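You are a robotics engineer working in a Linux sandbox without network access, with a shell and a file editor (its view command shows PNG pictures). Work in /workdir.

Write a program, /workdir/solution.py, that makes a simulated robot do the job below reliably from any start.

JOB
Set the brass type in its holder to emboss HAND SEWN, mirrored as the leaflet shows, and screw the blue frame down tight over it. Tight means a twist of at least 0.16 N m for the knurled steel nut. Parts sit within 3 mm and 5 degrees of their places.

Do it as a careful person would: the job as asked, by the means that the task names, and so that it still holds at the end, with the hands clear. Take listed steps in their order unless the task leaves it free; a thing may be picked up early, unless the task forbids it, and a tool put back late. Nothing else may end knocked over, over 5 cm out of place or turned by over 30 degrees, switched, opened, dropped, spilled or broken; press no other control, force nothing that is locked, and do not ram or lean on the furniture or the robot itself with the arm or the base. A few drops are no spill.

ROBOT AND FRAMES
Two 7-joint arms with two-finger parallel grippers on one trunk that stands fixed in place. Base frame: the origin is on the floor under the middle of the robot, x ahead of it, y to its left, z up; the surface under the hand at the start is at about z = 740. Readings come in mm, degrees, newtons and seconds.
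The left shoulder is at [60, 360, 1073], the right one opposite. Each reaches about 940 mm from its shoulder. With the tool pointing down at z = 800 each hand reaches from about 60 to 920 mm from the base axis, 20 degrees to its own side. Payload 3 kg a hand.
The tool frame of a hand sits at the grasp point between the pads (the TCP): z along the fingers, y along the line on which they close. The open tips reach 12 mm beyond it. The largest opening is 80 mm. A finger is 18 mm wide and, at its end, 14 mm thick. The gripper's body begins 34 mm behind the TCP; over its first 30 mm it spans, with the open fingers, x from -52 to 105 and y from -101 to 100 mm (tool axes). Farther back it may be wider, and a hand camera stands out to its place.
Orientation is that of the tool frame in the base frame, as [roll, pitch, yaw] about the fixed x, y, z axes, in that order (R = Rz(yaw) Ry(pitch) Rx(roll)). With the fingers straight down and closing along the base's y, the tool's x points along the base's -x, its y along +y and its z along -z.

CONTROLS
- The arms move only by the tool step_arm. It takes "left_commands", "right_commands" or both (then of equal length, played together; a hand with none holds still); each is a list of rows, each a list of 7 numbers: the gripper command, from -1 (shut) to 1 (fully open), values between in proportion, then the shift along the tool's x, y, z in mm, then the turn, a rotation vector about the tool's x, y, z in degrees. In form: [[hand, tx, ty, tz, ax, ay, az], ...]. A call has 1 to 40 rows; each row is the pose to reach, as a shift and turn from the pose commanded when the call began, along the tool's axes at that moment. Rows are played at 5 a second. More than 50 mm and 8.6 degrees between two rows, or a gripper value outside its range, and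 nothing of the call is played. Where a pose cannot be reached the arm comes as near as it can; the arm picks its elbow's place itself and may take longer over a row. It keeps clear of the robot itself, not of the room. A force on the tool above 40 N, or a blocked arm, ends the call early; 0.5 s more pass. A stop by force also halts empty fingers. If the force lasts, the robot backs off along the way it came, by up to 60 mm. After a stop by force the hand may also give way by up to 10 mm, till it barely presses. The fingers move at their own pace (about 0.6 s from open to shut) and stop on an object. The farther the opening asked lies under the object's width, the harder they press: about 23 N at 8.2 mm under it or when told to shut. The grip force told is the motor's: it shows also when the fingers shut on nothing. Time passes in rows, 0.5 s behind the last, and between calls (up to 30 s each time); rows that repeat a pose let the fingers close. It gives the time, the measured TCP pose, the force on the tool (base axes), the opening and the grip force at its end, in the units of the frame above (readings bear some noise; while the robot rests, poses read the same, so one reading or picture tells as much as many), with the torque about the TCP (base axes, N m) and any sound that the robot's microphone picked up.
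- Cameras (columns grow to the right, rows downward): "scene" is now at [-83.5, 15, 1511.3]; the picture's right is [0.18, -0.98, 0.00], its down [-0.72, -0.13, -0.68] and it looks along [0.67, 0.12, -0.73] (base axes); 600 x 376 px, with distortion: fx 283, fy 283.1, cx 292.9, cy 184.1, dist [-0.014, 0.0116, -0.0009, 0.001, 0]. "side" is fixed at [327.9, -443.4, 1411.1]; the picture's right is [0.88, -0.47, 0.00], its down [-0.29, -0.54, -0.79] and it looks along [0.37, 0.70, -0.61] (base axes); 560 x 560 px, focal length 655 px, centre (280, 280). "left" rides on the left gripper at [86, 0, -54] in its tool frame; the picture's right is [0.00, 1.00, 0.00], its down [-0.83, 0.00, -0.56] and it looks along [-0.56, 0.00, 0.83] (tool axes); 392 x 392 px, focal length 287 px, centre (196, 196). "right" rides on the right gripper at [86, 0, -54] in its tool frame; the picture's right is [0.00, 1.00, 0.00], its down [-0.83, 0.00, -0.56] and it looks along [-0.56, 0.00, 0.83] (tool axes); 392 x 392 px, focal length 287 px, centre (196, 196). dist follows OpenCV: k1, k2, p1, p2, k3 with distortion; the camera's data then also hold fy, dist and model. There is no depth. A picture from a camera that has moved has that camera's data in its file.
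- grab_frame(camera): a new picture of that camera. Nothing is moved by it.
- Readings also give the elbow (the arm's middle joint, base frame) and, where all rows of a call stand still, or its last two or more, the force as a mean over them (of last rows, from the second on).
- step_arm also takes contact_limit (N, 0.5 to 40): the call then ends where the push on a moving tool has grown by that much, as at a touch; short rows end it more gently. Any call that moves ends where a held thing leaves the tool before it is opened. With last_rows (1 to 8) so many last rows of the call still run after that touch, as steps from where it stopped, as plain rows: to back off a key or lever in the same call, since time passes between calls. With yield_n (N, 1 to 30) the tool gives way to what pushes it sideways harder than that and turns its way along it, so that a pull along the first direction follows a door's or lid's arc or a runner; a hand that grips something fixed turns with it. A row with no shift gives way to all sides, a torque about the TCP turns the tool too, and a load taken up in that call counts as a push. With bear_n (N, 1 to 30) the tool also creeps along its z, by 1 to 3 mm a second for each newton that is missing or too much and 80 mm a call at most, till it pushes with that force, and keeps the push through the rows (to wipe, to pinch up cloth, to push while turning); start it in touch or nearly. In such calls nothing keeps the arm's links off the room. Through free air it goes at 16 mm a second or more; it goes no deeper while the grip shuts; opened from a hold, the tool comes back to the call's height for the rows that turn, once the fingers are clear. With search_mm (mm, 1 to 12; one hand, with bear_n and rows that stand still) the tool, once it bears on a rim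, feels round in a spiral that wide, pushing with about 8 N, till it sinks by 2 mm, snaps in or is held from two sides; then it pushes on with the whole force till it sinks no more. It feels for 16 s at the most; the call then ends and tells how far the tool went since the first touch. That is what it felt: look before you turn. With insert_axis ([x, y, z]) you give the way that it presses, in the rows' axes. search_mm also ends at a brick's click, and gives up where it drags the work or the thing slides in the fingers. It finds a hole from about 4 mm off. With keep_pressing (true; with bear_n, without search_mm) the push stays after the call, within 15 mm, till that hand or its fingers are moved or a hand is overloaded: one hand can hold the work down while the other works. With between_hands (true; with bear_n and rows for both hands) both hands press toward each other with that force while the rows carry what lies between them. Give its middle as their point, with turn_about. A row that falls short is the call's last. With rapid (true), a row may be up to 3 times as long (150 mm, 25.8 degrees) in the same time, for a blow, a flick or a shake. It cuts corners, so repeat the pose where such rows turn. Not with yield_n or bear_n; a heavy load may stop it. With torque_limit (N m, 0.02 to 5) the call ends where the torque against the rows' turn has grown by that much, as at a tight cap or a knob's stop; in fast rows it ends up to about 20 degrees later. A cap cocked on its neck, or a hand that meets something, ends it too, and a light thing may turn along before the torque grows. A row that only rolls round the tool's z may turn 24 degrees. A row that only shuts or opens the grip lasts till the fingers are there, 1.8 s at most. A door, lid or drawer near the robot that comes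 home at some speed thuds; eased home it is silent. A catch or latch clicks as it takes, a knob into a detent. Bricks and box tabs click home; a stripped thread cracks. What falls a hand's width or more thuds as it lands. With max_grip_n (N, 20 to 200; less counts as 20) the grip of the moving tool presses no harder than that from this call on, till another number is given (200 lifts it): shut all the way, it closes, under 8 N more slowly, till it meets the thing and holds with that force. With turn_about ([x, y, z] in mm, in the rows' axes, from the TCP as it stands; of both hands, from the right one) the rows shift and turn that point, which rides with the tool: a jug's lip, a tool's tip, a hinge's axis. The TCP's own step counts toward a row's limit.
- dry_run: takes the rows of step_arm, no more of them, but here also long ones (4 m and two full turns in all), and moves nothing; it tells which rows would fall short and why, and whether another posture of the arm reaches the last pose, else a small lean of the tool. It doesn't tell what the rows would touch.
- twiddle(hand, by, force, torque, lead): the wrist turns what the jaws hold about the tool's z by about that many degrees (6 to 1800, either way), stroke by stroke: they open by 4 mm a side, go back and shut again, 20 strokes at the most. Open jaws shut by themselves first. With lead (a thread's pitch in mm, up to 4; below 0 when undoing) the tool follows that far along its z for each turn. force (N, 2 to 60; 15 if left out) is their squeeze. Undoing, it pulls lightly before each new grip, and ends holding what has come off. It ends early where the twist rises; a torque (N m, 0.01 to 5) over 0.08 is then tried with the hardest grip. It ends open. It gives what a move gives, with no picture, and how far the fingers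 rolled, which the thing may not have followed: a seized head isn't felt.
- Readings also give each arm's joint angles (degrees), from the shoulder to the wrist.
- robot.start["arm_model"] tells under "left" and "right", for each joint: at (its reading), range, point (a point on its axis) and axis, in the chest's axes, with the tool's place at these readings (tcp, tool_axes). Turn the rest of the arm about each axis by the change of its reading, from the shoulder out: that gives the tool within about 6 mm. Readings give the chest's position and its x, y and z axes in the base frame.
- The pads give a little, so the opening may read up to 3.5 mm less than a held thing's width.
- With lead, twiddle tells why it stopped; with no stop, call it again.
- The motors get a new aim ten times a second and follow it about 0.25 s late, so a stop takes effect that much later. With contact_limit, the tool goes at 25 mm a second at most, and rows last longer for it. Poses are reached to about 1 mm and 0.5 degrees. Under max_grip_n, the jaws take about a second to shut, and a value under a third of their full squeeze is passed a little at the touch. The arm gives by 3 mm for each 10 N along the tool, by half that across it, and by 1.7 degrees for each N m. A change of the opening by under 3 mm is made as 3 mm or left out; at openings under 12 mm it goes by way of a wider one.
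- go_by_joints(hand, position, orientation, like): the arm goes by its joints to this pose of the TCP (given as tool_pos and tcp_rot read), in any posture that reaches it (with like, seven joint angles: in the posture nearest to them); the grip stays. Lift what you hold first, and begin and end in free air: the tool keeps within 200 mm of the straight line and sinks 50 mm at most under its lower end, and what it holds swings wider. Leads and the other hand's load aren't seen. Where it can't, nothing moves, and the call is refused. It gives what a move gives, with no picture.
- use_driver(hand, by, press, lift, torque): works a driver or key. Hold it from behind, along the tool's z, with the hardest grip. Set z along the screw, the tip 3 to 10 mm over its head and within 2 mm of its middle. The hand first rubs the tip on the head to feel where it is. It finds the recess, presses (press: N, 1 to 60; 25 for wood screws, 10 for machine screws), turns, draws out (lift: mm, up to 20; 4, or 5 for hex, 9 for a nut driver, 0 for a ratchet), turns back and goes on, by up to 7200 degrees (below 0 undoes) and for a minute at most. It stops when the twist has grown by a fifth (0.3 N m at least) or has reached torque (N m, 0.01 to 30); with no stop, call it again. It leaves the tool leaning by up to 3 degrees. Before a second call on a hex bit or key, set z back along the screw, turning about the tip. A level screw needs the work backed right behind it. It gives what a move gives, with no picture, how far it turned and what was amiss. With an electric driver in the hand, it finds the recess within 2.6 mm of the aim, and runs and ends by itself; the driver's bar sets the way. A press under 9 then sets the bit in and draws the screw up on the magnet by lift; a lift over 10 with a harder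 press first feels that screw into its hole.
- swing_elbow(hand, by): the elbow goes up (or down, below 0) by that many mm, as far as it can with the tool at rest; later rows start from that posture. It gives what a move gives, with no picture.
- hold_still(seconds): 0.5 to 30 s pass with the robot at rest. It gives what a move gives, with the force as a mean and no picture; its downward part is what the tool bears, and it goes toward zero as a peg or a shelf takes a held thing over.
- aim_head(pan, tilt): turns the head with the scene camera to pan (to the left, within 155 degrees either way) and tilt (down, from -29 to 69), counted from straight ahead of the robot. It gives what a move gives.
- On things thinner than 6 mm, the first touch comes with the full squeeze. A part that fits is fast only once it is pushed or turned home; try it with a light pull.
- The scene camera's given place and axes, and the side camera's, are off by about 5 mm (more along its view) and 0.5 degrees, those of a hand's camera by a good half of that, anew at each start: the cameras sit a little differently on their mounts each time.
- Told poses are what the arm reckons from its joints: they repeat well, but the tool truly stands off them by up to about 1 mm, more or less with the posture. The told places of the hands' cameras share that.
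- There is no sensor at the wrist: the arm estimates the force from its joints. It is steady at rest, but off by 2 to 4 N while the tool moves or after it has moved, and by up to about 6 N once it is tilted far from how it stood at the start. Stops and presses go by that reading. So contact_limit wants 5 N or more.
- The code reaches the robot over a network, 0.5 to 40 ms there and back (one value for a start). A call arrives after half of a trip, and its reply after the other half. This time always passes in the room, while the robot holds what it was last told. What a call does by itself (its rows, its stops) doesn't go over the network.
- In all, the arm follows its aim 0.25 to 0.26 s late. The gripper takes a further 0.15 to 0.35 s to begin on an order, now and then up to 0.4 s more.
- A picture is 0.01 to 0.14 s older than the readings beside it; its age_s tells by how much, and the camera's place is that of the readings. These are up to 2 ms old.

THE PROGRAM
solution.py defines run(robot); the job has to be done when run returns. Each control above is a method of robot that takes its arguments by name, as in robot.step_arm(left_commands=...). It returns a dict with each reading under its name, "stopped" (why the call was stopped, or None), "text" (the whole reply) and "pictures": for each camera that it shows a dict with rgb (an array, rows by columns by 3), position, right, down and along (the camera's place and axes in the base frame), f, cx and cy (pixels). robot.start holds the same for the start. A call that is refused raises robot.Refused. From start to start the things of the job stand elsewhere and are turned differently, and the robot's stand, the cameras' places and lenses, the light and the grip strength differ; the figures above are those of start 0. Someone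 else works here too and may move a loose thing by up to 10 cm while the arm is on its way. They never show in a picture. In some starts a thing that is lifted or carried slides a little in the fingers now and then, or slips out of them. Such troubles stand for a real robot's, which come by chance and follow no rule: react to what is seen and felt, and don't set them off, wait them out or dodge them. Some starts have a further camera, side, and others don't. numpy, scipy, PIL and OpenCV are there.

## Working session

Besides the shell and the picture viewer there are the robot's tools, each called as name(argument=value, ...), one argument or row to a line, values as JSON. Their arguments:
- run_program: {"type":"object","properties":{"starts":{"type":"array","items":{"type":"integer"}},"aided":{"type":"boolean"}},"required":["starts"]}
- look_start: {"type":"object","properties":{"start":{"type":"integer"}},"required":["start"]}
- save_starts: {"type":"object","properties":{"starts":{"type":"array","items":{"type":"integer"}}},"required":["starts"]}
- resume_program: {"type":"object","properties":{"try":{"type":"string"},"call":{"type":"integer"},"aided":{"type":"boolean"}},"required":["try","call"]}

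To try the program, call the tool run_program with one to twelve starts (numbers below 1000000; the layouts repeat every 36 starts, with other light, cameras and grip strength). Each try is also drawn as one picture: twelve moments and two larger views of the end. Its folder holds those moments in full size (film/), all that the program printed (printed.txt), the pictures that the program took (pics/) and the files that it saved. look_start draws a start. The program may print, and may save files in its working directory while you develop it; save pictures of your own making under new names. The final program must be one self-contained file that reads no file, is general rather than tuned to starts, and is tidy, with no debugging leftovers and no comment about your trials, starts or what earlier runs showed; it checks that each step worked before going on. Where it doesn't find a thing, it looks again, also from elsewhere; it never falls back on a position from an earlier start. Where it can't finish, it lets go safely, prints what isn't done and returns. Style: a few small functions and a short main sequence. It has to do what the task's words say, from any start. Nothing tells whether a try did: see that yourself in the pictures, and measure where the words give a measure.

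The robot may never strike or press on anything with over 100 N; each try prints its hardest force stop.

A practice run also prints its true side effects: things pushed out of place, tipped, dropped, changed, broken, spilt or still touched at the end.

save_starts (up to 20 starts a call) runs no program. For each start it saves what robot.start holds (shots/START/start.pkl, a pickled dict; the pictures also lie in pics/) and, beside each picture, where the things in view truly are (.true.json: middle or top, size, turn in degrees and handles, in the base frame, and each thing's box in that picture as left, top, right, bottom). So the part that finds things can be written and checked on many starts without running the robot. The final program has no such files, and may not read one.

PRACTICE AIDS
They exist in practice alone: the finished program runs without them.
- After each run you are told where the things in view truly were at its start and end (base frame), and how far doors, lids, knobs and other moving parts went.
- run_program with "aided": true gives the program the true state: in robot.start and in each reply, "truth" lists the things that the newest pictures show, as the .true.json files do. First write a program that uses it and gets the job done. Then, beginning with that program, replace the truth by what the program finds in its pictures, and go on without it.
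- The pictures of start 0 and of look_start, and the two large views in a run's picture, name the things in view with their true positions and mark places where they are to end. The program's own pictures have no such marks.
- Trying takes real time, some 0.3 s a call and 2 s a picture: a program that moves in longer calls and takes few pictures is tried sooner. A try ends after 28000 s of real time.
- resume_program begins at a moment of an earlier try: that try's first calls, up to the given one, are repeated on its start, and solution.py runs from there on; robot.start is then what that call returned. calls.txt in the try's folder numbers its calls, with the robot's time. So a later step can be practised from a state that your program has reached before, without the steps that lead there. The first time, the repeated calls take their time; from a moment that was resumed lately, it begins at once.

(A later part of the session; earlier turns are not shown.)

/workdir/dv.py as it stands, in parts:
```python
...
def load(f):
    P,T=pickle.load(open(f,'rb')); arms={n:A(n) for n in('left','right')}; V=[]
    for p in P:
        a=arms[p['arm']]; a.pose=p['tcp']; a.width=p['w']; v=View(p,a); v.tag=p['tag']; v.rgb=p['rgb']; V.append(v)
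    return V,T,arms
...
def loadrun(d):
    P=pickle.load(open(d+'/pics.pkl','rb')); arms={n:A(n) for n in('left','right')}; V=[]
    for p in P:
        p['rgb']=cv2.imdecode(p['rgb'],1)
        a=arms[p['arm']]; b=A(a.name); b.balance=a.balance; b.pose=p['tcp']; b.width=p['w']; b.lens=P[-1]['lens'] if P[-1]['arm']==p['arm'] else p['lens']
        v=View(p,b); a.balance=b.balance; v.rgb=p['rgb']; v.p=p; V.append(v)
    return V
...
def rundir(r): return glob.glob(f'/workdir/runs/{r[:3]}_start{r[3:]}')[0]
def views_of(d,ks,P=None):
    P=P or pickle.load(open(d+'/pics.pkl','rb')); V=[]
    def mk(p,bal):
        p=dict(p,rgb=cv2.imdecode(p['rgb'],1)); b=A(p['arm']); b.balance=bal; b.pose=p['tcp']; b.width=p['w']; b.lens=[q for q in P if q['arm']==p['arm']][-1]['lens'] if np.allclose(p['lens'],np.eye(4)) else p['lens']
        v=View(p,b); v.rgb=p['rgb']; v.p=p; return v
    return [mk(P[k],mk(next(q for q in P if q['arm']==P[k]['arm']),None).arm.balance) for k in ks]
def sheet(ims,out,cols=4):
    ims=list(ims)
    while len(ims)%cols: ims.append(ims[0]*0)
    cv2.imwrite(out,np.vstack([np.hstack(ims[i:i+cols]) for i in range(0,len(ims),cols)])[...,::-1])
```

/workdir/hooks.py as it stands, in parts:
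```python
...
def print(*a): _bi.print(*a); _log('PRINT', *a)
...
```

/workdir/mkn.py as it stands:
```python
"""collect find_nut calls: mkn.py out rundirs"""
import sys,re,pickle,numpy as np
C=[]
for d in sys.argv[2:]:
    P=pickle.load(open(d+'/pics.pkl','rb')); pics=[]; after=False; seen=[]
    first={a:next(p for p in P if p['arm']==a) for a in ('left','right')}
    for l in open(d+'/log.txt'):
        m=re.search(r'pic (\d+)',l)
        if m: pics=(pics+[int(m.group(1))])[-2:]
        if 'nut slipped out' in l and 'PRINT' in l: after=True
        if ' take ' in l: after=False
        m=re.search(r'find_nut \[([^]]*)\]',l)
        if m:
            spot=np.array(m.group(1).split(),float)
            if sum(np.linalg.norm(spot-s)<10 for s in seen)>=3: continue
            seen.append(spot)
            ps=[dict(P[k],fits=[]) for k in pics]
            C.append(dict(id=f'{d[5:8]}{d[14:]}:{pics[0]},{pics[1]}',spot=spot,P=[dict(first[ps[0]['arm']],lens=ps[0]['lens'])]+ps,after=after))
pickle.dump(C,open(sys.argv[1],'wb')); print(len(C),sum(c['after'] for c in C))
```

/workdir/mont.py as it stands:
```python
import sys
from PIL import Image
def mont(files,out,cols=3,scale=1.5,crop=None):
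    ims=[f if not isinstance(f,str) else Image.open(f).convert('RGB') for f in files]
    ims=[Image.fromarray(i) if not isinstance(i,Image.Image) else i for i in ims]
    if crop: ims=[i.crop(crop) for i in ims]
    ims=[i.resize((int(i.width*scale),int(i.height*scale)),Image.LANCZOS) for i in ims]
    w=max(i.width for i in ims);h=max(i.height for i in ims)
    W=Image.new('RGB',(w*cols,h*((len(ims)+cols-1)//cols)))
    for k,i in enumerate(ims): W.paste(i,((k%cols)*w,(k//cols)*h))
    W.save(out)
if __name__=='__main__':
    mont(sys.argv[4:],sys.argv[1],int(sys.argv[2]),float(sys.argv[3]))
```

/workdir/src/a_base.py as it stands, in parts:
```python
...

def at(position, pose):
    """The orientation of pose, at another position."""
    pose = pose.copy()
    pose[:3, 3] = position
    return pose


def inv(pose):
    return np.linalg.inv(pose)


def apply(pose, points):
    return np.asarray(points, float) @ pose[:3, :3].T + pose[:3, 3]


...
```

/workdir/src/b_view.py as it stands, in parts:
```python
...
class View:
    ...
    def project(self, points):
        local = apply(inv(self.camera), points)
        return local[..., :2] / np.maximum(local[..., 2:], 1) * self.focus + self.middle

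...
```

run_program(
  starts=[232,233,234,235,236,237,238,239,240,241,242,243],
  aided=true,
)

```text
start 232: the program ran to its end; ended at 1138 s after 666 calls; force stops 0; side effects: none; picture: runs/025_start232/film.png
truly, at the start (base frame, mm): type holder middle [730.0, 202.0, 758.0], turned -92.0 degrees; diamond type block middle [598.0, 576.0, 756.0], turned -133.0 degrees; letter n type block middle [670.0, 491.0, 764.0], turned 109.0 degrees; letter w type block middle [472.0, 546.0, 756.0], turned 50.0 degrees; letter e type block middle [495.0, 48.0, 756.0], turned -167.0 degrees; letter s type block middle [648.0, 565.0, 756.0], turned 99.0 degrees; blank space block middle [430.0, 339.0, 753.0], turned -124.0 degrees; letter d type block middle [694.0, -126.0, 764.0], turned -30.0 degrees; letter n type block middle [771.0, 402.0, 756.0], turned 7.0 degrees; letter a type block middle [476.0, 244.0, 756.0], turned -31.0 degrees; letter h type block middle [478.0, 484.0, 756.0], turned 168.0 degrees; diamond type block middle [883.0, -19.0, 756.0], turned 143.0 degrees; blue clamp frame middle [600.0, 162.0, 756.0], turned -91.0 degrees; knurled steel nut middle [493.0, 0.0, 745.0], turned -30.0 degrees; knurled steel nut middle [505.0, 295.0, 745.0], turned 86.0 degrees; letter m type block middle [563.0, -82.0, 764.0], turned -90.0 degrees
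truly, at the end (base frame, mm): type holder middle [725.0, 201.0, 758.0], turned -94.0 degrees; diamond type block middle [683.0, 290.0, 768.0], turned 86.0 degrees; letter n type block middle [675.0, 172.0, 768.0], turned 86.0 degrees; letter w type block middle [681.0, 254.0, 768.0], turned -94.0 degrees; letter e type block middle [679.0, 234.0, 768.0], turned -94.0 degrees; letter s type block middle [678.0, 218.0, 768.0], turned -94.0 degrees; blank space block middle [677.0, 204.0, 765.0], turned -94.0 degrees; letter d type block middle [677.0, 189.0, 768.0], turned -94.0 degrees; letter n type block middle [682.0, 275.0, 768.0], turned -94.0 degrees; letter a type block middle [674.0, 155.0, 768.0], turned -94.0 degrees; letter h type block middle [673.0, 137.0, 768.0], turned 86.0 degrees; diamond type block middle [672.0, 120.0, 768.0], turned 86.0 degrees; blue clamp frame middle [677.0, 205.0, 765.0], turned -94.0 degrees; knurled steel nut middle [669.0, 77.0, 773.0], turned 73.0 degrees; knurled steel nut middle [686.0, 333.0, 773.0], turned 8.0 degrees; bare handle rod middle [615.0, -520.0, 860.0], turned -90.0 degrees
Setting right: the diamond slipped out of the fingers
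Setting right: the frame slipped out of the fingers
Setting right: the nut slipped out of the fingers
Setting right: the nut slipped out of the fingers
t 1138.2 calls 666 pics 124 cpu 149

start 233: the program ran to its end; ended at 992 s after 579 calls; force stops 0; side effects: none; picture: runs/025_start233/film.png
truly, at the start (base frame, mm): type holder middle [774.0, 152.0, 758.0], turned -91.0 degrees; diamond type block middle [475.0, 505.0, 756.0], turned -140.0 degrees; letter n type block middle [824.0, 336.0, 756.0], turned 175.0 degrees; letter w type block middle [913.0, 429.0, 756.0], turned 106.0 degrees; letter e type block middle [889.0, -109.0, 756.0], turned 47.0 degrees; letter s type block middle [523.0, 491.0, 756.0], turned 125.0 degrees; blank space block middle [425.0, 303.0, 753.0], turned -63.0 degrees; letter d type block middle [601.0, -222.0, 756.0], turned -7.0 degrees; letter n type block middle [698.0, 392.0, 764.0], turned 84.0 degrees; letter a type block middle [505.0, -66.0, 756.0], turned -32.0 degrees; letter h type block middle [514.0, 361.0, 756.0], turned 13.0 degrees; diamond type block middle [837.0, -63.0, 756.0], turned 16.0 degrees; blue clamp frame middle [592.0, 162.0, 756.0], turned -86.0 degrees; knurled steel nut middle [508.0, 220.0, 745.0], turned 110.0 degrees; knurled steel nut middle [770.0, -182.0, 750.0], turned -45.0 degrees; letter m type block middle [619.0, -95.0, 764.0], turned -93.0 degrees
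truly, at the end (base frame, mm): type holder middle [773.0, 152.0, 758.0], turned -90.0 degrees; diamond type block middle [726.0, 237.0, 768.0], turned 90.0 degrees; letter n type block middle [726.0, 222.0, 768.0], turned 90.0 degrees; letter w type block middle [725.0, 201.0, 768.0], turned -90.0 degrees; letter e type block middle [725.0, 181.0, 768.0], turned -90.0 degrees; letter s type block middle [726.0, 165.0, 768.0], turned -90.0 degrees; blank space block middle [725.0, 151.0, 765.0], turned -90.0 degrees; letter d type block middle [725.0, 137.0, 768.0], turned -90.0 degrees; letter n type block middle [725.0, 120.0, 768.0], turned 90.0 degrees; letter a type block middle [725.0, 102.0, 768.0], turned -90.0 degrees; letter h type block middle [725.0, 84.0, 768.0], turned -90.0 degrees; diamond type block middle [725.0, 67.0, 768.0], turned -90.0 degrees; blue clamp frame middle [725.0, 152.0, 765.0], turned -90.0 degrees; knurled steel nut middle [726.0, 280.0, 773.0], turned -114.0 degrees; knurled steel nut middle [770.0, -182.0, 750.0], turned -45.0 degrees; bare handle rod middle [665.0, -570.0, 860.0], turned -90.0 degrees
Setting right: the nut slipped out of the fingers
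Stopped, as no nut was found. Not in place: nut
t 992.2 calls 579 pics 132 cpu 149

start 234: the program ran to its end; ended at 1414 s after 811 calls; force stops 0; side effects: none; picture: runs/025_start234/film.png
truly, at the start (base frame, mm): type holder middle [744.0, 135.0, 758.0], turned -92.0 degrees; diamond type block middle [625.0, 493.0, 764.0], turned 114.0 degrees; letter n type block middle [532.0, 180.0, 756.0], turned 48.0 degrees; letter w type block middle [557.0, 136.0, 756.0], turned -87.0 degrees; letter e type block middle [501.0, 136.0, 756.0], turned -111.0 degrees; letter s type block middle [644.0, 410.0, 764.0], turned -89.0 degrees; blank space block middle [467.0, 261.0, 753.0], turned 25.0 degrees; letter d type block middle [884.0, -83.0, 756.0], turned -5.0 degrees; letter n type block middle [556.0, 243.0, 756.0], turned -119.0 degrees; letter a type block middle [881.0, -171.0, 756.0], turned 87.0 degrees; letter h type block middle [798.0, 381.0, 756.0], turned -13.0 degrees; diamond type block middle [547.0, 12.0, 756.0], turned 14.0 degrees; blue clamp frame middle [615.0, 150.0, 756.0], turned -90.0 degrees; knurled steel nut middle [431.0, 57.0, 745.0], turned -28.0 degrees; knurled steel nut middle [505.0, 74.0, 745.0], turned 59.0 degrees; letter m type block middle [645.0, -105.0, 764.0], turned -90.0 degrees
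truly, at the end (base frame, mm): type holder middle [741.0, 134.0, 758.0], turned -92.0 degrees; diamond type block middle [691.0, 51.0, 768.0], turned 88.0 degrees; letter n type block middle [696.0, 206.0, 768.0], turned 88.0 degrees; letter w type block middle [696.0, 185.0, 768.0], turned -92.0 degrees; letter e type block middle [695.0, 165.0, 768.0], turned -92.0 degrees; letter s type block middle [694.0, 149.0, 768.0], turned -92.0 degrees; blank space block middle [694.0, 135.0, 765.0], turned -92.0 degrees; letter d type block middle [693.0, 120.0, 768.0], turned -92.0 degrees; letter n type block middle [692.0, 103.0, 768.0], turned -92.0 degrees; letter a type block middle [692.0, 86.0, 768.0], turned -92.0 degrees; letter h type block middle [691.0, 68.0, 768.0], turned -92.0 degrees; diamond type block middle [697.0, 221.0, 768.0], turned 88.0 degrees; blue clamp frame middle [694.0, 135.0, 765.0], turned -92.0 degrees; knurled steel nut middle [689.0, 8.0, 773.0], turned 5.0 degrees; knurled steel nut middle [699.0, 264.0, 773.0], turned 8.0 degrees; bare handle rod middle [665.0, -570.0, 860.0], turned -90.0 degrees
Setting right: the W slipped out of the fingers
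Setting right: the D slipped out of the fingers
Setting right: the N slipped out of the fingers
Setting right: the A slipped out of the fingers
Setting right: the nut slipped out of the fingers
Setting right: the nut slipped out of the fingers
t 1413.8 calls 811 pics 151 cpu 203

start 235: the program ran to its end; ended at 1529 s after 876 calls; force stops 0; side effects: none; picture: runs/025_start235/film.png
truly, at the start (base frame, mm): type holder middle [734.0, 149.0, 758.0], turned -91.0 degrees; diamond type block middle [504.0, 434.0, 756.0], turned 112.0 degrees; letter n type block middle [699.0, 337.0, 764.0], turned 87.0 degrees; letter w type block middle [622.0, 561.0, 756.0], turned -56.0 degrees; letter e type block middle [517.0, -236.0, 756.0], turned 112.0 degrees; letter s type block middle [837.0, 309.0, 756.0], turned -176.0 degrees; blank space block middle [583.0, 403.0, 753.0], turned 37.0 degrees; letter d type block middle [916.0, -120.0, 756.0], turned -145.0 degrees; letter n type block middle [493.0, 123.0, 756.0], turned -50.0 degrees; letter a type block middle [723.0, -227.0, 756.0], turned -96.0 degrees; letter h type block middle [546.0, 158.0, 756.0], turned -7.0 degrees; diamond type block middle [491.0, -35.0, 756.0], turned 35.0 degrees; blue clamp frame middle [615.0, 150.0, 756.0], turned -90.0 degrees; knurled steel nut middle [554.0, 58.0, 745.0], turned 25.0 degrees; knurled steel nut middle [850.0, -133.0, 745.0], turned -65.0 degrees; letter m type block middle [645.0, -105.0, 764.0], turned -90.0 degrees
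truly, at the end (base frame, mm): type holder middle [734.0, 147.0, 758.0], turned -91.0 degrees; diamond type block middle [685.0, 63.0, 768.0], turned 90.0 degrees; letter n type block middle [687.0, 218.0, 768.0], turned 90.0 degrees; letter w type block middle [687.0, 197.0, 768.0], turned -90.0 degrees; letter e type block middle [686.0, 177.0, 768.0], turned -90.0 degrees; letter s type block middle [686.0, 161.0, 768.0], turned -90.0 degrees; blank space block middle [686.0, 147.0, 765.0], turned -90.0 degrees; letter d type block middle [686.0, 132.0, 768.0], turned -90.0 degrees; letter n type block middle [686.0, 115.0, 768.0], turned -90.0 degrees; letter a type block middle [685.0, 98.0, 768.0], turned -90.0 degrees; letter h type block middle [686.0, 79.0, 768.0], turned -90.0 degrees; diamond type block middle [687.0, 233.0, 768.0], turned 90.0 degrees; blue clamp frame middle [686.0, 148.0, 765.0], turned -90.0 degrees; knurled steel nut middle [688.0, 276.0, 773.0], turned 164.0 degrees; knurled steel nut middle [685.0, 19.0, 773.0], turned -22.0 degrees; bare handle rod middle [665.0, -570.0, 860.0], turned -90.0 degrees
Setting right: the W slipped out of the fingers
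Setting right: the S slipped out of the fingers
Setting right: the D slipped out of the fingers
Setting right: the frame slipped out of the fingers
Setting right: the nut slipped out of the fingers
Setting right: the nut slipped out of the fingers
t 1529.3 calls 876 pics 170 cpu 217

start 236: the program ran to its end; ended at 1342 s after 3816 calls; force stops 0; side effects: none; picture: runs/025_start236/film.png
truly, at the start (base frame, mm): type holder middle [742.0, 156.0, 758.0], turned -91.0 degrees; diamond type block middle [573.0, 413.0, 756.0], turned 62.0 degrees; letter n type block middle [511.0, 285.0, 756.0], turned -163.0 degrees; letter w type block middle [744.0, 394.0, 764.0], turned -45.0 degrees; letter e type block middle [505.0, -137.0, 756.0], turned 0.0 degrees; letter s type block middle [824.0, 430.0, 752.0], turned 97.0 degrees; blank space block middle [688.0, 536.0, 753.0], turned 53.0 degrees; letter d type block middle [630.0, -243.0, 756.0], turned 123.0 degrees; letter n type block middle [785.0, 537.0, 756.0], turned -50.0 degrees; letter a type block middle [851.0, -7.0, 756.0], turned -79.0 degrees; letter h type block middle [638.0, 289.0, 756.0], turned -172.0 degrees; diamond type block middle [435.0, 78.0, 756.0], turned -139.0 degrees; blue clamp frame middle [569.0, 180.0, 756.0], turned -90.0 degrees; knurled steel nut middle [696.0, -220.0, 745.0], turned 154.0 degrees; knurled steel nut middle [541.0, -67.0, 745.0], turned 48.0 degrees; letter m type block middle [645.0, -105.0, 764.0], turned -90.0 degrees
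truly, at the end (base frame, mm): type holder middle [742.0, 156.0, 758.0], turned -91.0 degrees; diamond type block middle [573.0, 413.0, 756.0], turned 62.0 degrees; letter n type block middle [695.0, 227.0, 768.0], turned 89.0 degrees; letter w type block middle [695.0, 206.0, 768.0], turned -91.0 degrees; letter e type block middle [695.0, 186.0, 768.0], turned -91.0 degrees; letter s type block middle [694.0, 170.0, 768.0], turned -91.0 degrees; blank space block middle [615.0, 268.0, 746.0], turned -36.0 degrees; letter d type block middle [630.0, -243.0, 756.0], turned 123.0 degrees; letter n type block middle [785.0, 537.0, 756.0], turned -50.0 degrees; letter a type block middle [851.0, -7.0, 756.0], turned -79.0 degrees; letter h type block middle [639.0, 289.0, 756.0], turned -171.0 degrees; diamond type block middle [695.0, 242.0, 768.0], turned -91.0 degrees; blue clamp frame middle [569.0, 180.0, 756.0], turned -90.0 degrees; knurled steel nut middle [696.0, -220.0, 745.0], turned 154.0 degrees; knurled steel nut middle [541.0, -67.0, 745.0], turned 48.0 degrees; bare handle rod middle [665.0, -570.0, 860.0], turned -90.0 degrees
Setting right: the N is no longer where it was
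Setting right: the blank slipped out of the fingers
Setting right: the unread cannot be grasped where it seems to lie
Setting right: the unread cannot be grasped where it seems to lie
Setting right: the unread cannot be grasped where it seems to lie
Setting right: the unread cannot be grasped where it seems to lie
Setting right: the unread cannot be grasped where it seems to lie
Setting right: the unread cannot be grasped where it seems to lie
Setting right: the unread cannot be grasped where it seems to lie
Setting right: the unread cannot be grasped where it seems to lie
Setting right: the unread cannot be grasped where it seems to lie
Setting right: the unread cannot be grasped where it seems to lie
Setting right: the unread cannot be grasped where it seems to lie
Setting right: the unread cannot be grasped where it seems to lie
Setting right: the unread cannot be grasped where it seems to lie
Setting right: the unread cannot be grasped where it seems to lie
Setting right: the unread cannot be grasped where it seems to lie
Setting right: the unread cannot be grasped where it seems to lie
Setting right: the unread cannot be grasped where it seems to lie
Setting right: the unread cannot be grasped where it seems to lie
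Setting right: the unread cannot be grasped where it seems to lie
Setting right: the unread cannot be grasped where it seems to lie
Setting right: the unread cannot be grasped where it seems to lie
Setting right: the unread cannot be grasped where it seems to lie
Setting right: the unread cannot be grasped where it seems to lie
Setting right: the unread cannot be grasped where it seems to lie
Setting right: the unread cannot be grasped where it seems to lie
Setting right: the unread cannot be grasped where it seems to lie
Setting right: the unread cannot be grasped where it seems to lie
Setting right: the unread cannot be grasped where it seems to lie
Setting right: the unread cannot be grasped where it seems to lie
Stopped, as it went wrong time and again. Not in place: blank, D, N, A, H, diamond, frame, nut, nut
t 1340.7 calls 3816 pics 219 cpu 434

start 237: the program ran to its end; ended at 1262 s after 729 calls; force stops 0; side effects: none; picture: runs/025_start237/film.png
truly, at the start (base frame, mm): type holder middle [675.0, 208.0, 758.0], turned -83.0 degrees; diamond type block middle [694.0, 522.0, 764.0], turned 2.0 degrees; letter n type block middle [663.0, 581.0, 756.0], turned -176.0 degrees; letter w type block middle [425.0, 455.0, 756.0], turned 5.0 degrees; letter e type block middle [451.0, 94.0, 756.0], turned -1.0 degrees; letter s type block middle [741.0, 412.0, 756.0], turned 75.0 degrees; blank space block middle [405.0, 361.0, 753.0], turned 113.0 degrees; letter d type block middle [488.0, -146.0, 749.0], turned -50.0 degrees; letter n type block middle [396.0, 247.0, 756.0], turned -76.0 degrees; letter a type block middle [841.0, -46.0, 756.0], turned 137.0 degrees; letter h type block middle [374.0, 452.0, 756.0], turned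 49.0 degrees; diamond type block middle [640.0, -75.0, 764.0], turned -178.0 degrees; blue clamp frame middle [523.0, 218.0, 756.0], turned -100.0 degrees; knurled steel nut middle [770.0, -134.0, 745.0], turned -4.0 degrees; knurled steel nut middle [402.0, 17.0, 745.0], turned 12.0 degrees; letter b type block middle [545.0, 455.0, 764.0], turned -90.0 degrees
truly, at the end (base frame, mm): type holder middle [674.0, 208.0, 758.0], turned -83.0 degrees; diamond type block middle [637.0, 119.0, 768.0], turned -83.0 degrees; letter n type block middle [618.0, 272.0, 768.0], turned 97.0 degrees; letter w type block middle [621.0, 252.0, 768.0], turned -83.0 degrees; letter e type block middle [623.0, 231.0, 768.0], turned -83.0 degrees; letter s type block middle [625.0, 216.0, 768.0], turned -83.0 degrees; blank space block middle [627.0, 202.0, 765.0], turned 97.0 degrees; letter d type block middle [628.0, 187.0, 768.0], turned -83.0 degrees; letter n type block middle [630.0, 170.0, 768.0], turned 97.0 degrees; letter a type block middle [633.0, 153.0, 768.0], turned -83.0 degrees; letter h type block middle [635.0, 135.0, 768.0], turned 97.0 degrees; diamond type block middle [616.0, 287.0, 768.0], turned 97.0 degrees; blue clamp frame middle [627.0, 202.0, 765.0], turned -83.0 degrees; knurled steel nut middle [611.0, 330.0, 773.0], turned 152.0 degrees; knurled steel nut middle [578.0, 308.0, 750.0], turned 101.0 degrees; bare handle rod middle [565.0, -520.0, 860.0], turned -90.0 degrees
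Setting right: the N slipped out of the fingers
Setting right: the H slipped out of the fingers
Setting right: the nut slipped out of the fingers
Stopped, as no nut was found. Not in place: nut
t 1261.8 calls 729 pics 170 cpu 186

start 238: the program ran to its end; ended at 1301 s after 759 calls; force stops 0; side effects: none; picture: runs/025_start238/film.png
truly, at the start (base frame, mm): type holder middle [638.0, 102.0, 758.0], turned -89.0 degrees; diamond type block middle [395.0, 296.0, 756.0], turned -126.0 degrees; letter n type block middle [616.0, 526.0, 756.0], turned 43.0 degrees; letter w type block middle [641.0, 453.0, 759.0], turned -170.0 degrees; letter e type block middle [716.0, -169.0, 760.0], turned 113.0 degrees; letter s type block middle [395.0, 121.0, 756.0], turned 170.0 degrees; blank space block middle [767.0, 367.0, 753.0], turned 12.0 degrees; letter d type block middle [400.0, 27.0, 756.0], turned 93.0 degrees; letter n type block middle [521.0, 411.0, 764.0], turned -60.0 degrees; letter a type block middle [446.0, 143.0, 756.0], turned -71.0 degrees; letter h type block middle [407.0, 398.0, 756.0], turned -61.0 degrees; diamond type block middle [466.0, -103.0, 756.0], turned 38.0 degrees; blue clamp frame middle [515.0, 100.0, 756.0], turned -90.0 degrees; knurled steel nut middle [759.0, -165.0, 745.0], turned -55.0 degrees; knurled steel nut middle [649.0, -228.0, 753.0], turned -143.0 degrees; letter b type block middle [534.0, 360.0, 764.0], turned -91.0 degrees
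truly, at the end (base frame, mm): type holder middle [637.0, 102.0, 758.0], turned -88.0 degrees; diamond type block middle [592.0, 17.0, 768.0], turned -89.0 degrees; letter n type block middle [590.0, 69.0, 768.0], turned 92.0 degrees; letter w type block middle [588.0, 150.0, 768.0], turned -88.0 degrees; letter e type block middle [588.0, 130.0, 768.0], turned -88.0 degrees; letter s type block middle [589.0, 114.0, 768.0], turned -88.0 degrees; blank space block middle [589.0, 100.0, 765.0], turned -88.0 degrees; letter d type block middle [589.0, 86.0, 768.0], turned -88.0 degrees; letter n type block middle [587.0, 171.0, 768.0], turned -88.0 degrees; letter a type block middle [590.0, 51.0, 768.0], turned -88.0 degrees; letter h type block middle [591.0, 33.0, 768.0], turned -88.0 degrees; diamond type block middle [587.0, 186.0, 768.0], turned 92.0 degrees; blue clamp frame middle [590.0, 102.0, 765.0], turned -88.0 degrees; knurled steel nut middle [584.0, 167.0, 789.0], turned -77.0 degrees; knurled steel nut middle [585.0, 229.0, 773.0], turned 120.0 degrees; bare handle rod middle [565.0, -620.0, 860.0], turned -90.0 degrees
Setting right: the N slipped out of the fingers
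Setting right: the W slipped out of the fingers
Setting right: the N slipped out of the fingers
Setting right: the frame slipped out of the fingers
Setting right: the nut slipped out of the fingers
Stopped, as no nut was found. Not in place: nut
t 1301.0 calls 759 pics 163 cpu 175

start 239: the program ran to its end; ended at 1375 s after 804 calls; force stops 0; side effects: none; picture: runs/025_start239/film.png
truly, at the start (base frame, mm): type holder middle [708.0, 212.0, 758.0], turned -93.0 degrees; diamond type block middle [578.0, 497.0, 764.0], turned 50.0 degrees; letter n type block middle [721.0, 528.0, 764.0], turned 169.0 degrees; letter w type block middle [788.0, 394.0, 756.0], turned 140.0 degrees; letter e type block middle [568.0, 21.0, 764.0], turned 110.0 degrees; letter s type block middle [516.0, 403.0, 756.0], turned 115.0 degrees; blank space block middle [483.0, 441.0, 753.0], turned 86.0 degrees; letter d type block middle [489.0, -81.0, 756.0], turned -148.0 degrees; letter n type block middle [460.0, 164.0, 756.0], turned -94.0 degrees; letter a type block middle [709.0, -64.0, 764.0], turned -151.0 degrees; letter h type block middle [538.0, 565.0, 756.0], turned -141.0 degrees; diamond type block middle [786.0, 27.0, 756.0], turned 79.0 degrees; blue clamp frame middle [566.0, 207.0, 756.0], turned -92.0 degrees; knurled steel nut middle [447.0, -127.0, 745.0], turned -19.0 degrees; knurled steel nut middle [799.0, -171.0, 745.0], turned 16.0 degrees; letter t type block middle [629.0, -52.0, 764.0], turned -90.0 degrees
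truly, at the end (base frame, mm): type holder middle [707.0, 212.0, 758.0], turned -93.0 degrees; diamond type block middle [665.0, 300.0, 768.0], turned -93.0 degrees; letter n type block middle [657.0, 182.0, 768.0], turned 87.0 degrees; letter w type block middle [662.0, 264.0, 768.0], turned -93.0 degrees; letter e type block middle [661.0, 243.0, 768.0], turned -93.0 degrees; letter s type block middle [660.0, 228.0, 768.0], turned -93.0 degrees; blank space block middle [659.0, 214.0, 765.0], turned -93.0 degrees; letter d type block middle [659.0, 199.0, 768.0], turned -93.0 degrees; letter n type block middle [664.0, 284.0, 768.0], turned -93.0 degrees; letter a type block middle [656.0, 164.0, 768.0], turned -93.0 degrees; letter h type block middle [655.0, 146.0, 768.0], turned 87.0 degrees; diamond type block middle [654.0, 129.0, 768.0], turned -93.0 degrees; blue clamp frame middle [659.0, 215.0, 765.0], turned -94.0 degrees; knurled steel nut middle [667.0, 343.0, 773.0], turned 150.0 degrees; knurled steel nut middle [652.0, 86.0, 773.0], turned 177.0 degrees; bare handle rod middle [615.0, -520.0, 860.0], turned -90.0 degrees
Setting right: the E slipped out of the fingers
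Setting right: the blank slipped out of the fingers
Setting right: the frame slipped out of the fingers
Setting right: the frame does not go down into its place
Setting right: the nut slipped out of the fingers
Setting right: the nut slipped out of the fingers
Setting right: the nut slipped out of the fingers
t 1375.0 calls 804 pics 142 cpu 167

start 240: the program ran to its end; ended at 1252 s after 742 calls; force stops 0; side effects: none; picture: runs/025_start240/film.png
truly, at the start (base frame, mm): type holder middle [645.0, 156.0, 758.0], turned -84.0 degrees; diamond type block middle [520.0, 470.0, 764.0], turned -119.0 degrees; letter n type block middle [507.0, 559.0, 756.0], turned -161.0 degrees; letter w type block middle [595.0, 467.0, 764.0], turned -150.0 degrees; letter e type block middle [593.0, -215.0, 756.0], turned -1.0 degrees; letter s type block middle [835.0, 322.0, 756.0], turned 156.0 degrees; blank space block middle [415.0, 316.0, 753.0], turned 97.0 degrees; letter d type block middle [352.0, -163.0, 756.0], turned -8.0 degrees; letter n type block middle [368.0, 282.0, 756.0], turned 74.0 degrees; letter a type block middle [644.0, -136.0, 764.0], turned 81.0 degrees; letter h type block middle [390.0, 229.0, 756.0], turned 97.0 degrees; diamond type block middle [433.0, -23.0, 756.0], turned -145.0 degrees; blue clamp frame middle [515.0, 150.0, 756.0], turned -90.0 degrees; knurled steel nut middle [722.0, -201.0, 745.0], turned 121.0 degrees; knurled steel nut middle [529.0, -37.0, 753.0], turned 136.0 degrees; letter m type block middle [536.0, -90.0, 764.0], turned -93.0 degrees
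truly, at the end (base frame, mm): type holder middle [645.0, 156.0, 758.0], turned -84.0 degrees; diamond type block middle [607.0, 67.0, 768.0], turned -84.0 degrees; letter n type block middle [601.0, 118.0, 768.0], turned 96.0 degrees; letter w type block middle [592.0, 200.0, 768.0], turned -84.0 degrees; letter e type block middle [594.0, 180.0, 768.0], turned -84.0 degrees; letter s type block middle [596.0, 164.0, 768.0], turned -84.0 degrees; blank space block middle [598.0, 150.0, 765.0], turned 96.0 degrees; letter d type block middle [599.0, 135.0, 768.0], turned -84.0 degrees; letter n type block middle [590.0, 220.0, 768.0], turned 96.0 degrees; letter a type block middle [603.0, 101.0, 768.0], turned -84.0 degrees; letter h type block middle [605.0, 82.0, 768.0], turned 96.0 degrees; diamond type block middle [588.0, 236.0, 768.0], turned -84.0 degrees; blue clamp frame middle [597.0, 150.0, 765.0], turned -84.0 degrees; knurled steel nut middle [583.0, 278.0, 773.0], turned -96.0 degrees; knurled steel nut middle [603.0, 128.0, 789.0], turned -93.0 degrees; bare handle rod middle [565.0, -570.0, 860.0], turned -90.0 degrees
Setting right: the D slipped out of the fingers
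Setting right: the N slipped out of the fingers
Setting right: the unread is no longer where it was
Setting right: the frame slipped out of the fingers
Setting right: the nut slipped out of the fingers
Stopped, as no nut was found. Not in place: nut
t 1252.5 calls 742 pics 174 cpu 189

start 241: the program ran to its end; ended at 1341 s after 876 calls; force stops 0; side effects: none; picture: runs/025_start241/film.png
truly, at the start (base frame, mm): type holder middle [647.0, 289.0, 758.0], turned -86.0 degrees; diamond type block middle [368.0, 427.0, 756.0], turned -146.0 degrees; letter n type block middle [727.0, 608.0, 764.0], turned 145.0 degrees; letter w type block middle [612.0, 517.0, 764.0], turned -80.0 degrees; letter e type block middle [482.0, 110.0, 756.0], turned -124.0 degrees; letter s type block middle [435.0, 435.0, 756.0], turned -27.0 degrees; blank space block middle [812.0, 532.0, 753.0], turned 176.0 degrees; letter d type block middle [691.0, -25.0, 764.0], turned -46.0 degrees; letter n type block middle [479.0, 559.0, 756.0], turned -30.0 degrees; letter a type block middle [370.0, 127.0, 756.0], turned 12.0 degrees; letter h type block middle [396.0, 513.0, 756.0], turned -100.0 degrees; diamond type block middle [519.0, -84.0, 756.0], turned -3.0 degrees; blue clamp frame middle [509.0, 291.0, 756.0], turned -90.0 degrees; knurled steel nut middle [363.0, 299.0, 745.0], turned -5.0 degrees; knurled steel nut middle [456.0, 67.0, 745.0], turned 157.0 degrees; letter m type block middle [545.0, 45.0, 764.0], turned -90.0 degrees
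truly, at the end (base frame, mm): type holder middle [646.0, 290.0, 758.0], turned -85.0 degrees; diamond type block middle [591.0, 371.0, 768.0], turned 95.0 degrees; letter n type block middle [601.0, 254.0, 768.0], turned 95.0 degrees; letter w type block middle [594.0, 335.0, 768.0], turned -85.0 degrees; letter e type block middle [596.0, 315.0, 768.0], turned -85.0 degrees; letter s type block middle [597.0, 299.0, 768.0], turned -85.0 degrees; blank space block middle [599.0, 285.0, 765.0], turned -85.0 degrees; letter d type block middle [599.0, 271.0, 768.0], turned -85.0 degrees; letter n type block middle [592.0, 356.0, 768.0], turned -85.0 degrees; letter a type block middle [602.0, 236.0, 768.0], turned -85.0 degrees; letter h type block middle [604.0, 218.0, 768.0], turned -85.0 degrees; diamond type block middle [605.0, 201.0, 768.0], turned -85.0 degrees; blue clamp frame middle [598.0, 287.0, 765.0], turned -86.0 degrees; knurled steel nut middle [637.0, 258.0, 745.0], turned -47.0 degrees; knurled steel nut middle [588.0, 414.0, 773.0], turned -80.0 degrees; bare handle rod middle [565.0, -420.0, 860.0], turned -90.0 degrees
Setting right: the nut slipped out of the fingers
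Setting right: the nut slipped out of the fingers
Setting right: the nut cannot be grasped where it seems to lie
Setting right: the nut cannot be grasped where it seems to lie
Setting right: the fingers did not shut on the nut
Setting right: the nut cannot be grasped where it seems to lie
Setting right: the nut cannot be grasped where it seems to lie
Setting right: the nut cannot be grasped where it seems to lie
Setting right: the nut cannot be grasped where it seems to lie
Setting right: the nut cannot be grasped where it seems to lie
Setting right: the nut cannot be grasped where it seems to lie
Setting right: the nut cannot be grasped where it seems to lie
Setting right: the nut cannot be grasped where it seems to lie
Setting right: the nut cannot be grasped where it seems to lie
Setting right: the nut cannot be grasped where it seems to lie
Setting right: the nut cannot be grasped where it seems to lie
Setting right: the nut cannot be grasped where it seems to lie
Setting right: the nut cannot be grasped where it seems to lie
Setting right: the nut cannot be grasped where it seems to lie
Setting right: the nut cannot be grasped where it seems to lie
Setting right: the nut cannot be grasped where it seems to lie
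Setting right: the nut cannot be grasped where it seems to lie
Setting right: the nut cannot be grasped where it seems to lie
Setting right: the nut cannot be grasped where it seems to lie
Setting right: the nut cannot be grasped where it seems to lie
Setting right: the nut cannot be grasped where it seems to lie
Setting right: the nut cannot be grasped where it seems to lie
Setting right: the nut cannot be grasped where it seems to lie
Setting right: the nut cannot be grasped where it seems to lie
Setting right: the nut cannot be grasped where it seems to lie
Setting right: the nut cannot be grasped where it seems to lie
Stopped, as it went wrong time and again. Not in place: nut
t 1340.6 calls 876 pics 220 cpu 203

start 242: the program ran to its end; ended at 1800 s after 1020 calls; force stops 0; side effects: none; picture: runs/025_start242/film.png
truly, at the start (base frame, mm): type holder middle [637.0, 95.0, 758.0], turned -92.0 degrees; diamond type block middle [570.0, 284.0, 764.0], turned 111.0 degrees; letter n type block middle [787.0, 264.0, 756.0], turned -17.0 degrees; letter w type block middle [836.0, 311.0, 756.0], turned 87.0 degrees; letter e type block middle [762.0, -123.0, 756.0], turned 34.0 degrees; letter s type block middle [399.0, 163.0, 756.0], turned -179.0 degrees; blank space block middle [727.0, 351.0, 753.0], turned 113.0 degrees; letter d type block middle [657.0, -85.0, 764.0], turned 143.0 degrees; letter n type block middle [579.0, 458.0, 756.0], turned -149.0 degrees; letter a type block middle [639.0, -260.0, 749.0], turned 110.0 degrees; letter h type block middle [599.0, 336.0, 764.0], turned -88.0 degrees; diamond type block middle [396.0, -102.0, 756.0], turned -13.0 degrees; blue clamp frame middle [504.0, 90.0,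 756.0], turned -93.0 degrees; knurled steel nut middle [737.0, -207.0, 745.0], turned -47.0 degrees; knurled steel nut middle [548.0, -105.0, 753.0], turned -113.0 degrees; letter b type block middle [531.0, 338.0, 764.0], turned -86.0 degrees
truly, at the end (base frame, mm): type holder middle [633.0, 94.0, 758.0], turned -93.0 degrees; diamond type block middle [589.0, 181.0, 768.0], turned 87.0 degrees; letter n type block middle [589.0, 166.0, 768.0], turned 87.0 degrees; letter w type block middle [588.0, 145.0, 768.0], turned -93.0 degrees; letter e type block middle [587.0, 125.0, 768.0], turned -93.0 degrees; letter s type block middle [587.0, 109.0, 768.0], turned -93.0 degrees; blank space block middle [585.0, 96.0, 765.0], turned 87.0 degrees; letter d type block middle [585.0, 81.0, 768.0], turned -93.0 degrees; letter n type block middle [584.0, 64.0, 768.0], turned 87.0 degrees; letter a type block middle [583.0, 46.0, 768.0], turned -93.0 degrees; letter h type block middle [582.0, 28.0, 768.0], turned -93.0 degrees; diamond type block middle [582.0, 11.0, 768.0], turned -92.0 degrees; blue clamp frame middle [586.0, 96.0, 765.0], turned -93.0 degrees; knurled steel nut middle [580.0, -32.0, 773.0], turned -76.0 degrees; knurled steel nut middle [591.0, 224.0, 773.0], turned 15.0 degrees; bare handle rod middle [565.0, -620.0, 860.0], turned -90.0 degrees
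Setting right: the N slipped out of the fingers
Setting right: the W slipped out of the fingers
Setting right: the unread slipped out of the fingers
Setting right: the E slipped out of the fingers
Setting right: the unread slipped out of the fingers
Setting right: the unread is no longer where it was
Setting right: the frame slipped out of the fingers
Setting right: the nut slipped out of the fingers
Setting right: the nut slipped out of the fingers
t 1799.9 calls 1020 pics 202 cpu 242

start 243: the program ran to its end; ended at 4988 s after 80353 calls; force stops 0; side effects: none; picture: runs/025_start243/film.png
truly, at the start (base frame, mm): type holder middle [638.0, 256.0, 758.0], turned -91.0 degrees; diamond type block middle [459.0, 619.0, 756.0], turned 146.0 degrees; letter n type block middle [668.0, 559.0, 764.0], turned -123.0 degrees; letter w type block middle [652.0, 431.0, 764.0], turned 2.0 degrees; letter e type block middle [542.0, -126.0, 756.0], turned -143.0 degrees; letter s type block middle [740.0, 451.0, 756.0], turned -60.0 degrees; blank space block middle [619.0, 551.0, 761.0], turned 146.0 degrees; letter d type block middle [602.0, 69.0, 764.0], turned -50.0 degrees; letter n type block middle [786.0, 497.0, 756.0], turned 56.0 degrees; letter a type block middle [472.0, -125.0, 756.0], turned -9.0 degrees; letter h type block middle [351.0, 484.0, 756.0], turned 70.0 degrees; diamond type block middle [388.0, 168.0, 756.0], turned 16.0 degrees; blue clamp frame middle [499.0, 260.0, 756.0], turned -89.0 degrees; knurled steel nut middle [635.0, -117.0, 745.0], turned -94.0 degrees; knurled steel nut middle [729.0, -60.0, 745.0], turned 68.0 degrees; letter b type block middle [545.0, 505.0, 764.0], turned -90.0 degrees
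truly, at the end (base frame, mm): type holder middle [638.0, 256.0, 758.0], turned -91.0 degrees; diamond type block middle [459.0, 619.0, 756.0], turned 146.0 degrees; letter n type block middle [591.0, 326.0, 768.0], turned 89.0 degrees; letter w type block middle [591.0, 306.0, 768.0], turned -91.0 degrees; letter e type block middle [590.0, 285.0, 768.0], turned -90.0 degrees; letter s type block middle [497.0, 274.0, 762.0], turned -179.0 degrees; blank space block middle [619.0, 551.0, 761.0], turned 146.0 degrees; letter d type block middle [602.0, 69.0, 764.0], turned -50.0 degrees; letter n type block middle [786.0, 497.0, 756.0], turned 56.0 degrees; letter a type block middle [472.0, -125.0, 756.0], turned -9.0 degrees; letter h type block middle [351.0, 484.0, 756.0], turned 70.0 degrees; diamond type block middle [591.0, 342.0, 768.0], turned 89.0 degrees; blue clamp frame middle [499.0, 260.0, 756.0], turned -89.0 degrees; knurled steel nut middle [635.0, -117.0, 745.0], turned -94.0 degrees; knurled steel nut middle [729.0, -60.0, 745.0], turned 68.0 degrees; bare handle rod middle [565.0, -470.0, 860.0], turned -90.0 degrees
Setting right: the S slipped out of the fingers
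Setting right: the unread cannot be grasped where it seems to lie
Setting right: the unread cannot be grasped where it seems to lie
Setting right: the unread cannot be grasped where it seems to lie
Setting right: the unread cannot be grasped where it seems to lie
Setting right: the unread cannot be grasped where it seems to lie
Setting right: the unread cannot be grasped where it seems to lie
Setting right: the unread cannot be grasped where it seems to lie
Setting right: the unread cannot be grasped where it seems to lie
Setting right: the unread cannot be grasped where it seems to lie
Setting right: the unread cannot be grasped where it seems to lie
Setting right: the unread cannot be grasped where it seems to lie
Setting right: the unread cannot be grasped where it seems to lie
Setting right: the unread cannot be grasped where it seems to lie
Setting right: the unread cannot be grasped where it seems to lie
Setting right: the unread cannot be grasped where it seems to lie
Setting right: the unread cannot be grasped where it seems to lie
Setting right: the unread cannot be grasped where it seems to lie
Setting right: the unread cannot be grasped where it seems to lie
Setting right: the unread cannot be grasped where it seems to lie
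Setting right: the unread cannot be grasped where it seems to lie
Setting right: the unread cannot be grasped where it seems to lie
Setting right: the unread cannot be grasped where it seems to lie
Setting right: the unread cannot be grasped where it seems to lie
Setting right: the unread cannot be grasped where it seems to lie
Setting right: the unread cannot be grasped where it seems to lie
Setting right: the unread cannot be grasped where it seems to lie
Setting right: the unread cannot be grasped where it seems to lie
Setting right: the unread cannot be grasped where it seems to lie
Setting right: the unread cannot be grasped where it seems to lie
Setting right: the unread cannot be grasped where it seems to lie
Stopped, as it went wrong time and again. Not in place: S, blank, D, N, A, H, diamond, frame, nut, nut
t 4867.0 calls 80353 pics 218 cpu 992
```

```bash
cd /workdir && export OMP_NUM_THREADS=1 OPENBLAS_NUM_THREADS=1 && cat il.py; python3 mkn.py n25.pkl runs/025_*; for r in 233 237 238 240; do echo == $r; grep -n "find_nut\|PRINT\|look_over \[" runs/025_start$r/log.txt | tail -22 | cut -d: -f2- | sed 's/  */ /g' | cut -c1-90 | tr '\n' ';' ; echo; done
```

```text
"""list inspections after drops: il.py RUN [t0]"""
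import sys,re
L=open(sys.argv[1]+'/log.txt').read().split('\n'); t0=float(sys.argv[2]); n=0; pics=[]
for l in L:
    if not l.strip() or not re.match(r' *[\d.]+ #',l) or float(l.split()[0])<t0: continue
    s=re.sub(r' +',' ',l)
    m=re.search(r'pic (\d+)',l)
    if m: pics=(pics+[m.group(1)])[-2:]
    if re.search('PRINT|INJECT|find_block|find_nut| take |look_over ->',s):
        if re.search(r'find_(block|nut) \[',s): s=s.split('(')[0]+'pics '+','.join(pics)
        if 'look_over' in s: s+=' pics '+','.join(pics)
        print(re.sub(r' #\d+','',s)[:125]); n+=1
        if n>=int(sys.argv[3]): break
89 33
== 233
 164.6 #89 find_nut [505. 222.5 740. ] ( ); 164.6 #89 find_nut -> nut<[506.9 220.8 0.3] y-0.0 t0.0>; 705.3 #396 PRINT Setting right: the nut slipped out of the fingers; 719.0 #408 find_nut [680. 195. 740.] ( ); 719.0 #408 find_nut -> nut<[678.9 194.7 0.3] y0.0 t0.0>; 946.9 #549 find_nut [ 272.5 -160. 740. ] ( ); 953.8 #554 find_nut [ 272.5 -160. 740. ] ( ); 984.7 #575 PRINT Stopped, as no nut was found. Not in place: nut;
== 237
 179.7 #96 find_nut [402.5 15. 740. ] ( ); 179.7 #96 find_nut -> nut<[401.5 18.2 0.3] y-35.5 t0.0>; 231.5 #123 find_nut [ 765. -132.5 740. ] ( ); 231.5 #123 find_nut -> nut<[ 768.7 -133.7 0.3] y-87.0 t0.0>; 284.3 #154 PRINT Setting right: the N slipped out of the fingers; 658.1 #366 PRINT Setting right: the H slipped out of the fingers; 848.5 #471 PRINT Setting right: the nut slipped out of the fingers; 864.4 #483 find_nut [635. 110. 740.] ( ); 877.2 #490 find_nut [635. 110. 740.] ( ); 882.3 #495 find_nut [645. 77.5 740. ] ( ); 895.8 #502 find_nut [645. 77.5 740. ] ( ); 901.5 #507 find_nut [620. 327.5 740. ] ( ); 911.1 #513 find_nut [620. 327.5 740. ] ( ); 923.0 #520 find_nut [ 555. -267.5 740. ] ( ); 932.4 #526 find_nut [ 555. -267.5 740.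 ] ( ); 957.3 #542 find_nut [377.5 90. 740. ] ( ); 957.3 #542 find_nut -> nut<[378.4 90.7 0.3] y0.0 t0.0>;1200.2 #688 find_nut [ 555. -262.5 740. ] ( );1209.2 #694 find_nut [ 555. -262.5 740. ] ( );1243.8 #719 find_nut [ 555. -267.5 740. ] ( );1253.0 #725 find_nut [ 555. -267.5 740. ] ( );1253.0 #725 PRINT Stopped, as no nut was found. Not in place: nut;
== 238
 156.0 #84 find_nut [590. 227.5 740. ] ( ); 161.6 #89 find_nut [590. 227.5 740. ] ( ); 197.0 #109 find_nut [580. 10. 740.] ( ); 209.6 #116 find_nut [580. 10. 740.] ( ); 214.7 #121 find_nut [605. 10. 740.] ( ); 227.6 #128 find_nut [605. 10. 740.] ( ); 250.0 #140 find_nut [ 757.5 -167.5 740. ] ( ); 250.0 #140 find_nut -> nut<[ 758.4 -165.3 0.3] y0.0 t0.0>; 264.7 #150 find_nut [ 650. -230. 740.] ( ); 264.7 #150 find_nut -> nut<[ 648. -228.6 8.3] y52.8 t0.0>; 307.1 #176 PRINT Setting right: the N slipped out of the fingers; 365.4 #214 PRINT Setting right: the W slipped out of the fingers; 648.5 #368 PRINT Setting right: the N slipped out of the fingers; 856.9 #497 PRINT Setting right: the frame slipped out of the fingers; 966.3 #559 find_nut [450. 67.5 740. ] ( ); 966.3 #559 find_nut -> nut<[448.6 66. 0.3] y-119.5 t0.0>; 989.8 #570 PRINT Setting right: the nut slipped out of the fingers;1030.4 #596 find_nut [450. 67.5 740. ] ( );1030.4 #596 find_nut -> nut<[448.2 66.1 0.3] y-56.0 t0.0>;1293.6 #755 PRINT Stopped, as no nut was found. Not in place: nut;
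== 240
 170.6 #90 find_nut [602.5 240. 740. ] ( ); 176.1 #95 find_nut [602.5 240. 740. ] ( ); 191.5 #105 find_nut [590. 117.5 740. ] ( ); 204.3 #113 find_nut [590. 117.5 740. ] ( ); 219.2 #123 find_nut [535. -37.5 740. ] ( ); 219.2 #123 find_nut -> nut<[529.1 -37.7 8.3] y-0.0 t0.0>; 265.2 #148 find_nut [ 722.5 -200. 740. ] ( ); 265.2 #148 find_nut -> nut<[ 722.3 -201.2 0.3] y-171.8 t0.0>; 460.9 #265 PRINT Setting right: the D slipped out of the fingers; 554.2 #319 PRINT Setting right: the N slipped out of the fingers; 587.9 #341 PRINT Setting right: the unread is no longer where it was; 824.9 #475 PRINT Setting right: the frame slipped out of the fingers; 894.3 #518 PRINT Setting right: the nut slipped out of the fingers; 907.2 #530 find_nut [582.5 275. 740. ] ( ); 913.1 #535 find_nut [582.5 275. 740. ] ( ); 923.9 #542 find_nut [ 557.5 -320. 740. ] ( ); 929.9 #547 find_nut [ 557.5 -320. 740. ] ( ); 970.4 #567 find_nut [405. 92.5 740. ] ( ); 970.4 #567 find_nut -> nut<[404.5 91. 0.3] y-26.5 t0.0>;1239.8 #733 find_nut [ 557.5 -320. 740. ] ( );1245.1 #738 find_nut [ 557.5 -320. 740. ] ( );1245.1 #738 PRINT Stopped, as no nut was found. Not in place: nut;
```

```bash
cd /workdir && export OMP_NUM_THREADS=1 OPENBLAS_NUM_THREADS=1 && cat > near.py <<'P'
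"""crops of a point from the closest / listed pictures: near.py out.png RUN x,y,z t0 N [size K]"""
from dv import *
ims=[]
for spec in sys.argv[2:]:
    r,c,t0,N,size=spec.split(':'); c=np.array(c.split(','),float); d=rundir(r); P=pickle.load(open(d+'/pics.pkl','rb')); ks=[]
    for k,p in enumerate(P):
        R=np.array([p['right'],p['down'],p['along']]); l=R@(c-p['position'])
        if p['t']>=float(t0) and l[2]>0 and (abs(l[:2]/l[2])<0.62).all(): ks.append(k)
    ks=ks[:int(N)]; print(r,ks,[(t['name'][:9],t['centre'],t['yaw'],t['tilt']) for t in P[ks[-1]]['truth'] if np.linalg.norm(t['centre']-c)<6])
    for k,v in zip(ks,views_of(d,ks,P)):
        s=int(float(size)*v.focus/apply(inv(v.camera),c)[2]); im=cv2.resize(cv2.getRectSubPix(v.rgb,(s,s),tuple(v.project(c))),(220,220),interpolation=cv2.INTER_CUBIC)
        cv2.putText(im,str(k),(2,14),0,.5,(255,0,0)); ims.append(im)
sheet(ims,sys.argv[1],6)
P
python3 near.py v31.png 025233:770,-182,750:0:12:70 025237:578,308,750:850:12:70
```

```text
025233 [0, 1, 2, 3, 36, 38, 42, 43, 71, 96, 97, 106] [('knurled s', [770.0, -182.0, 750.0], -45.0, 36)]
025237 [113, 114, 123, 124, 125, 126, 135, 136, 137, 138, 139, 143] [('knurled s', [578.0, 308.0, 750.0], 101.0, 90)]
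```

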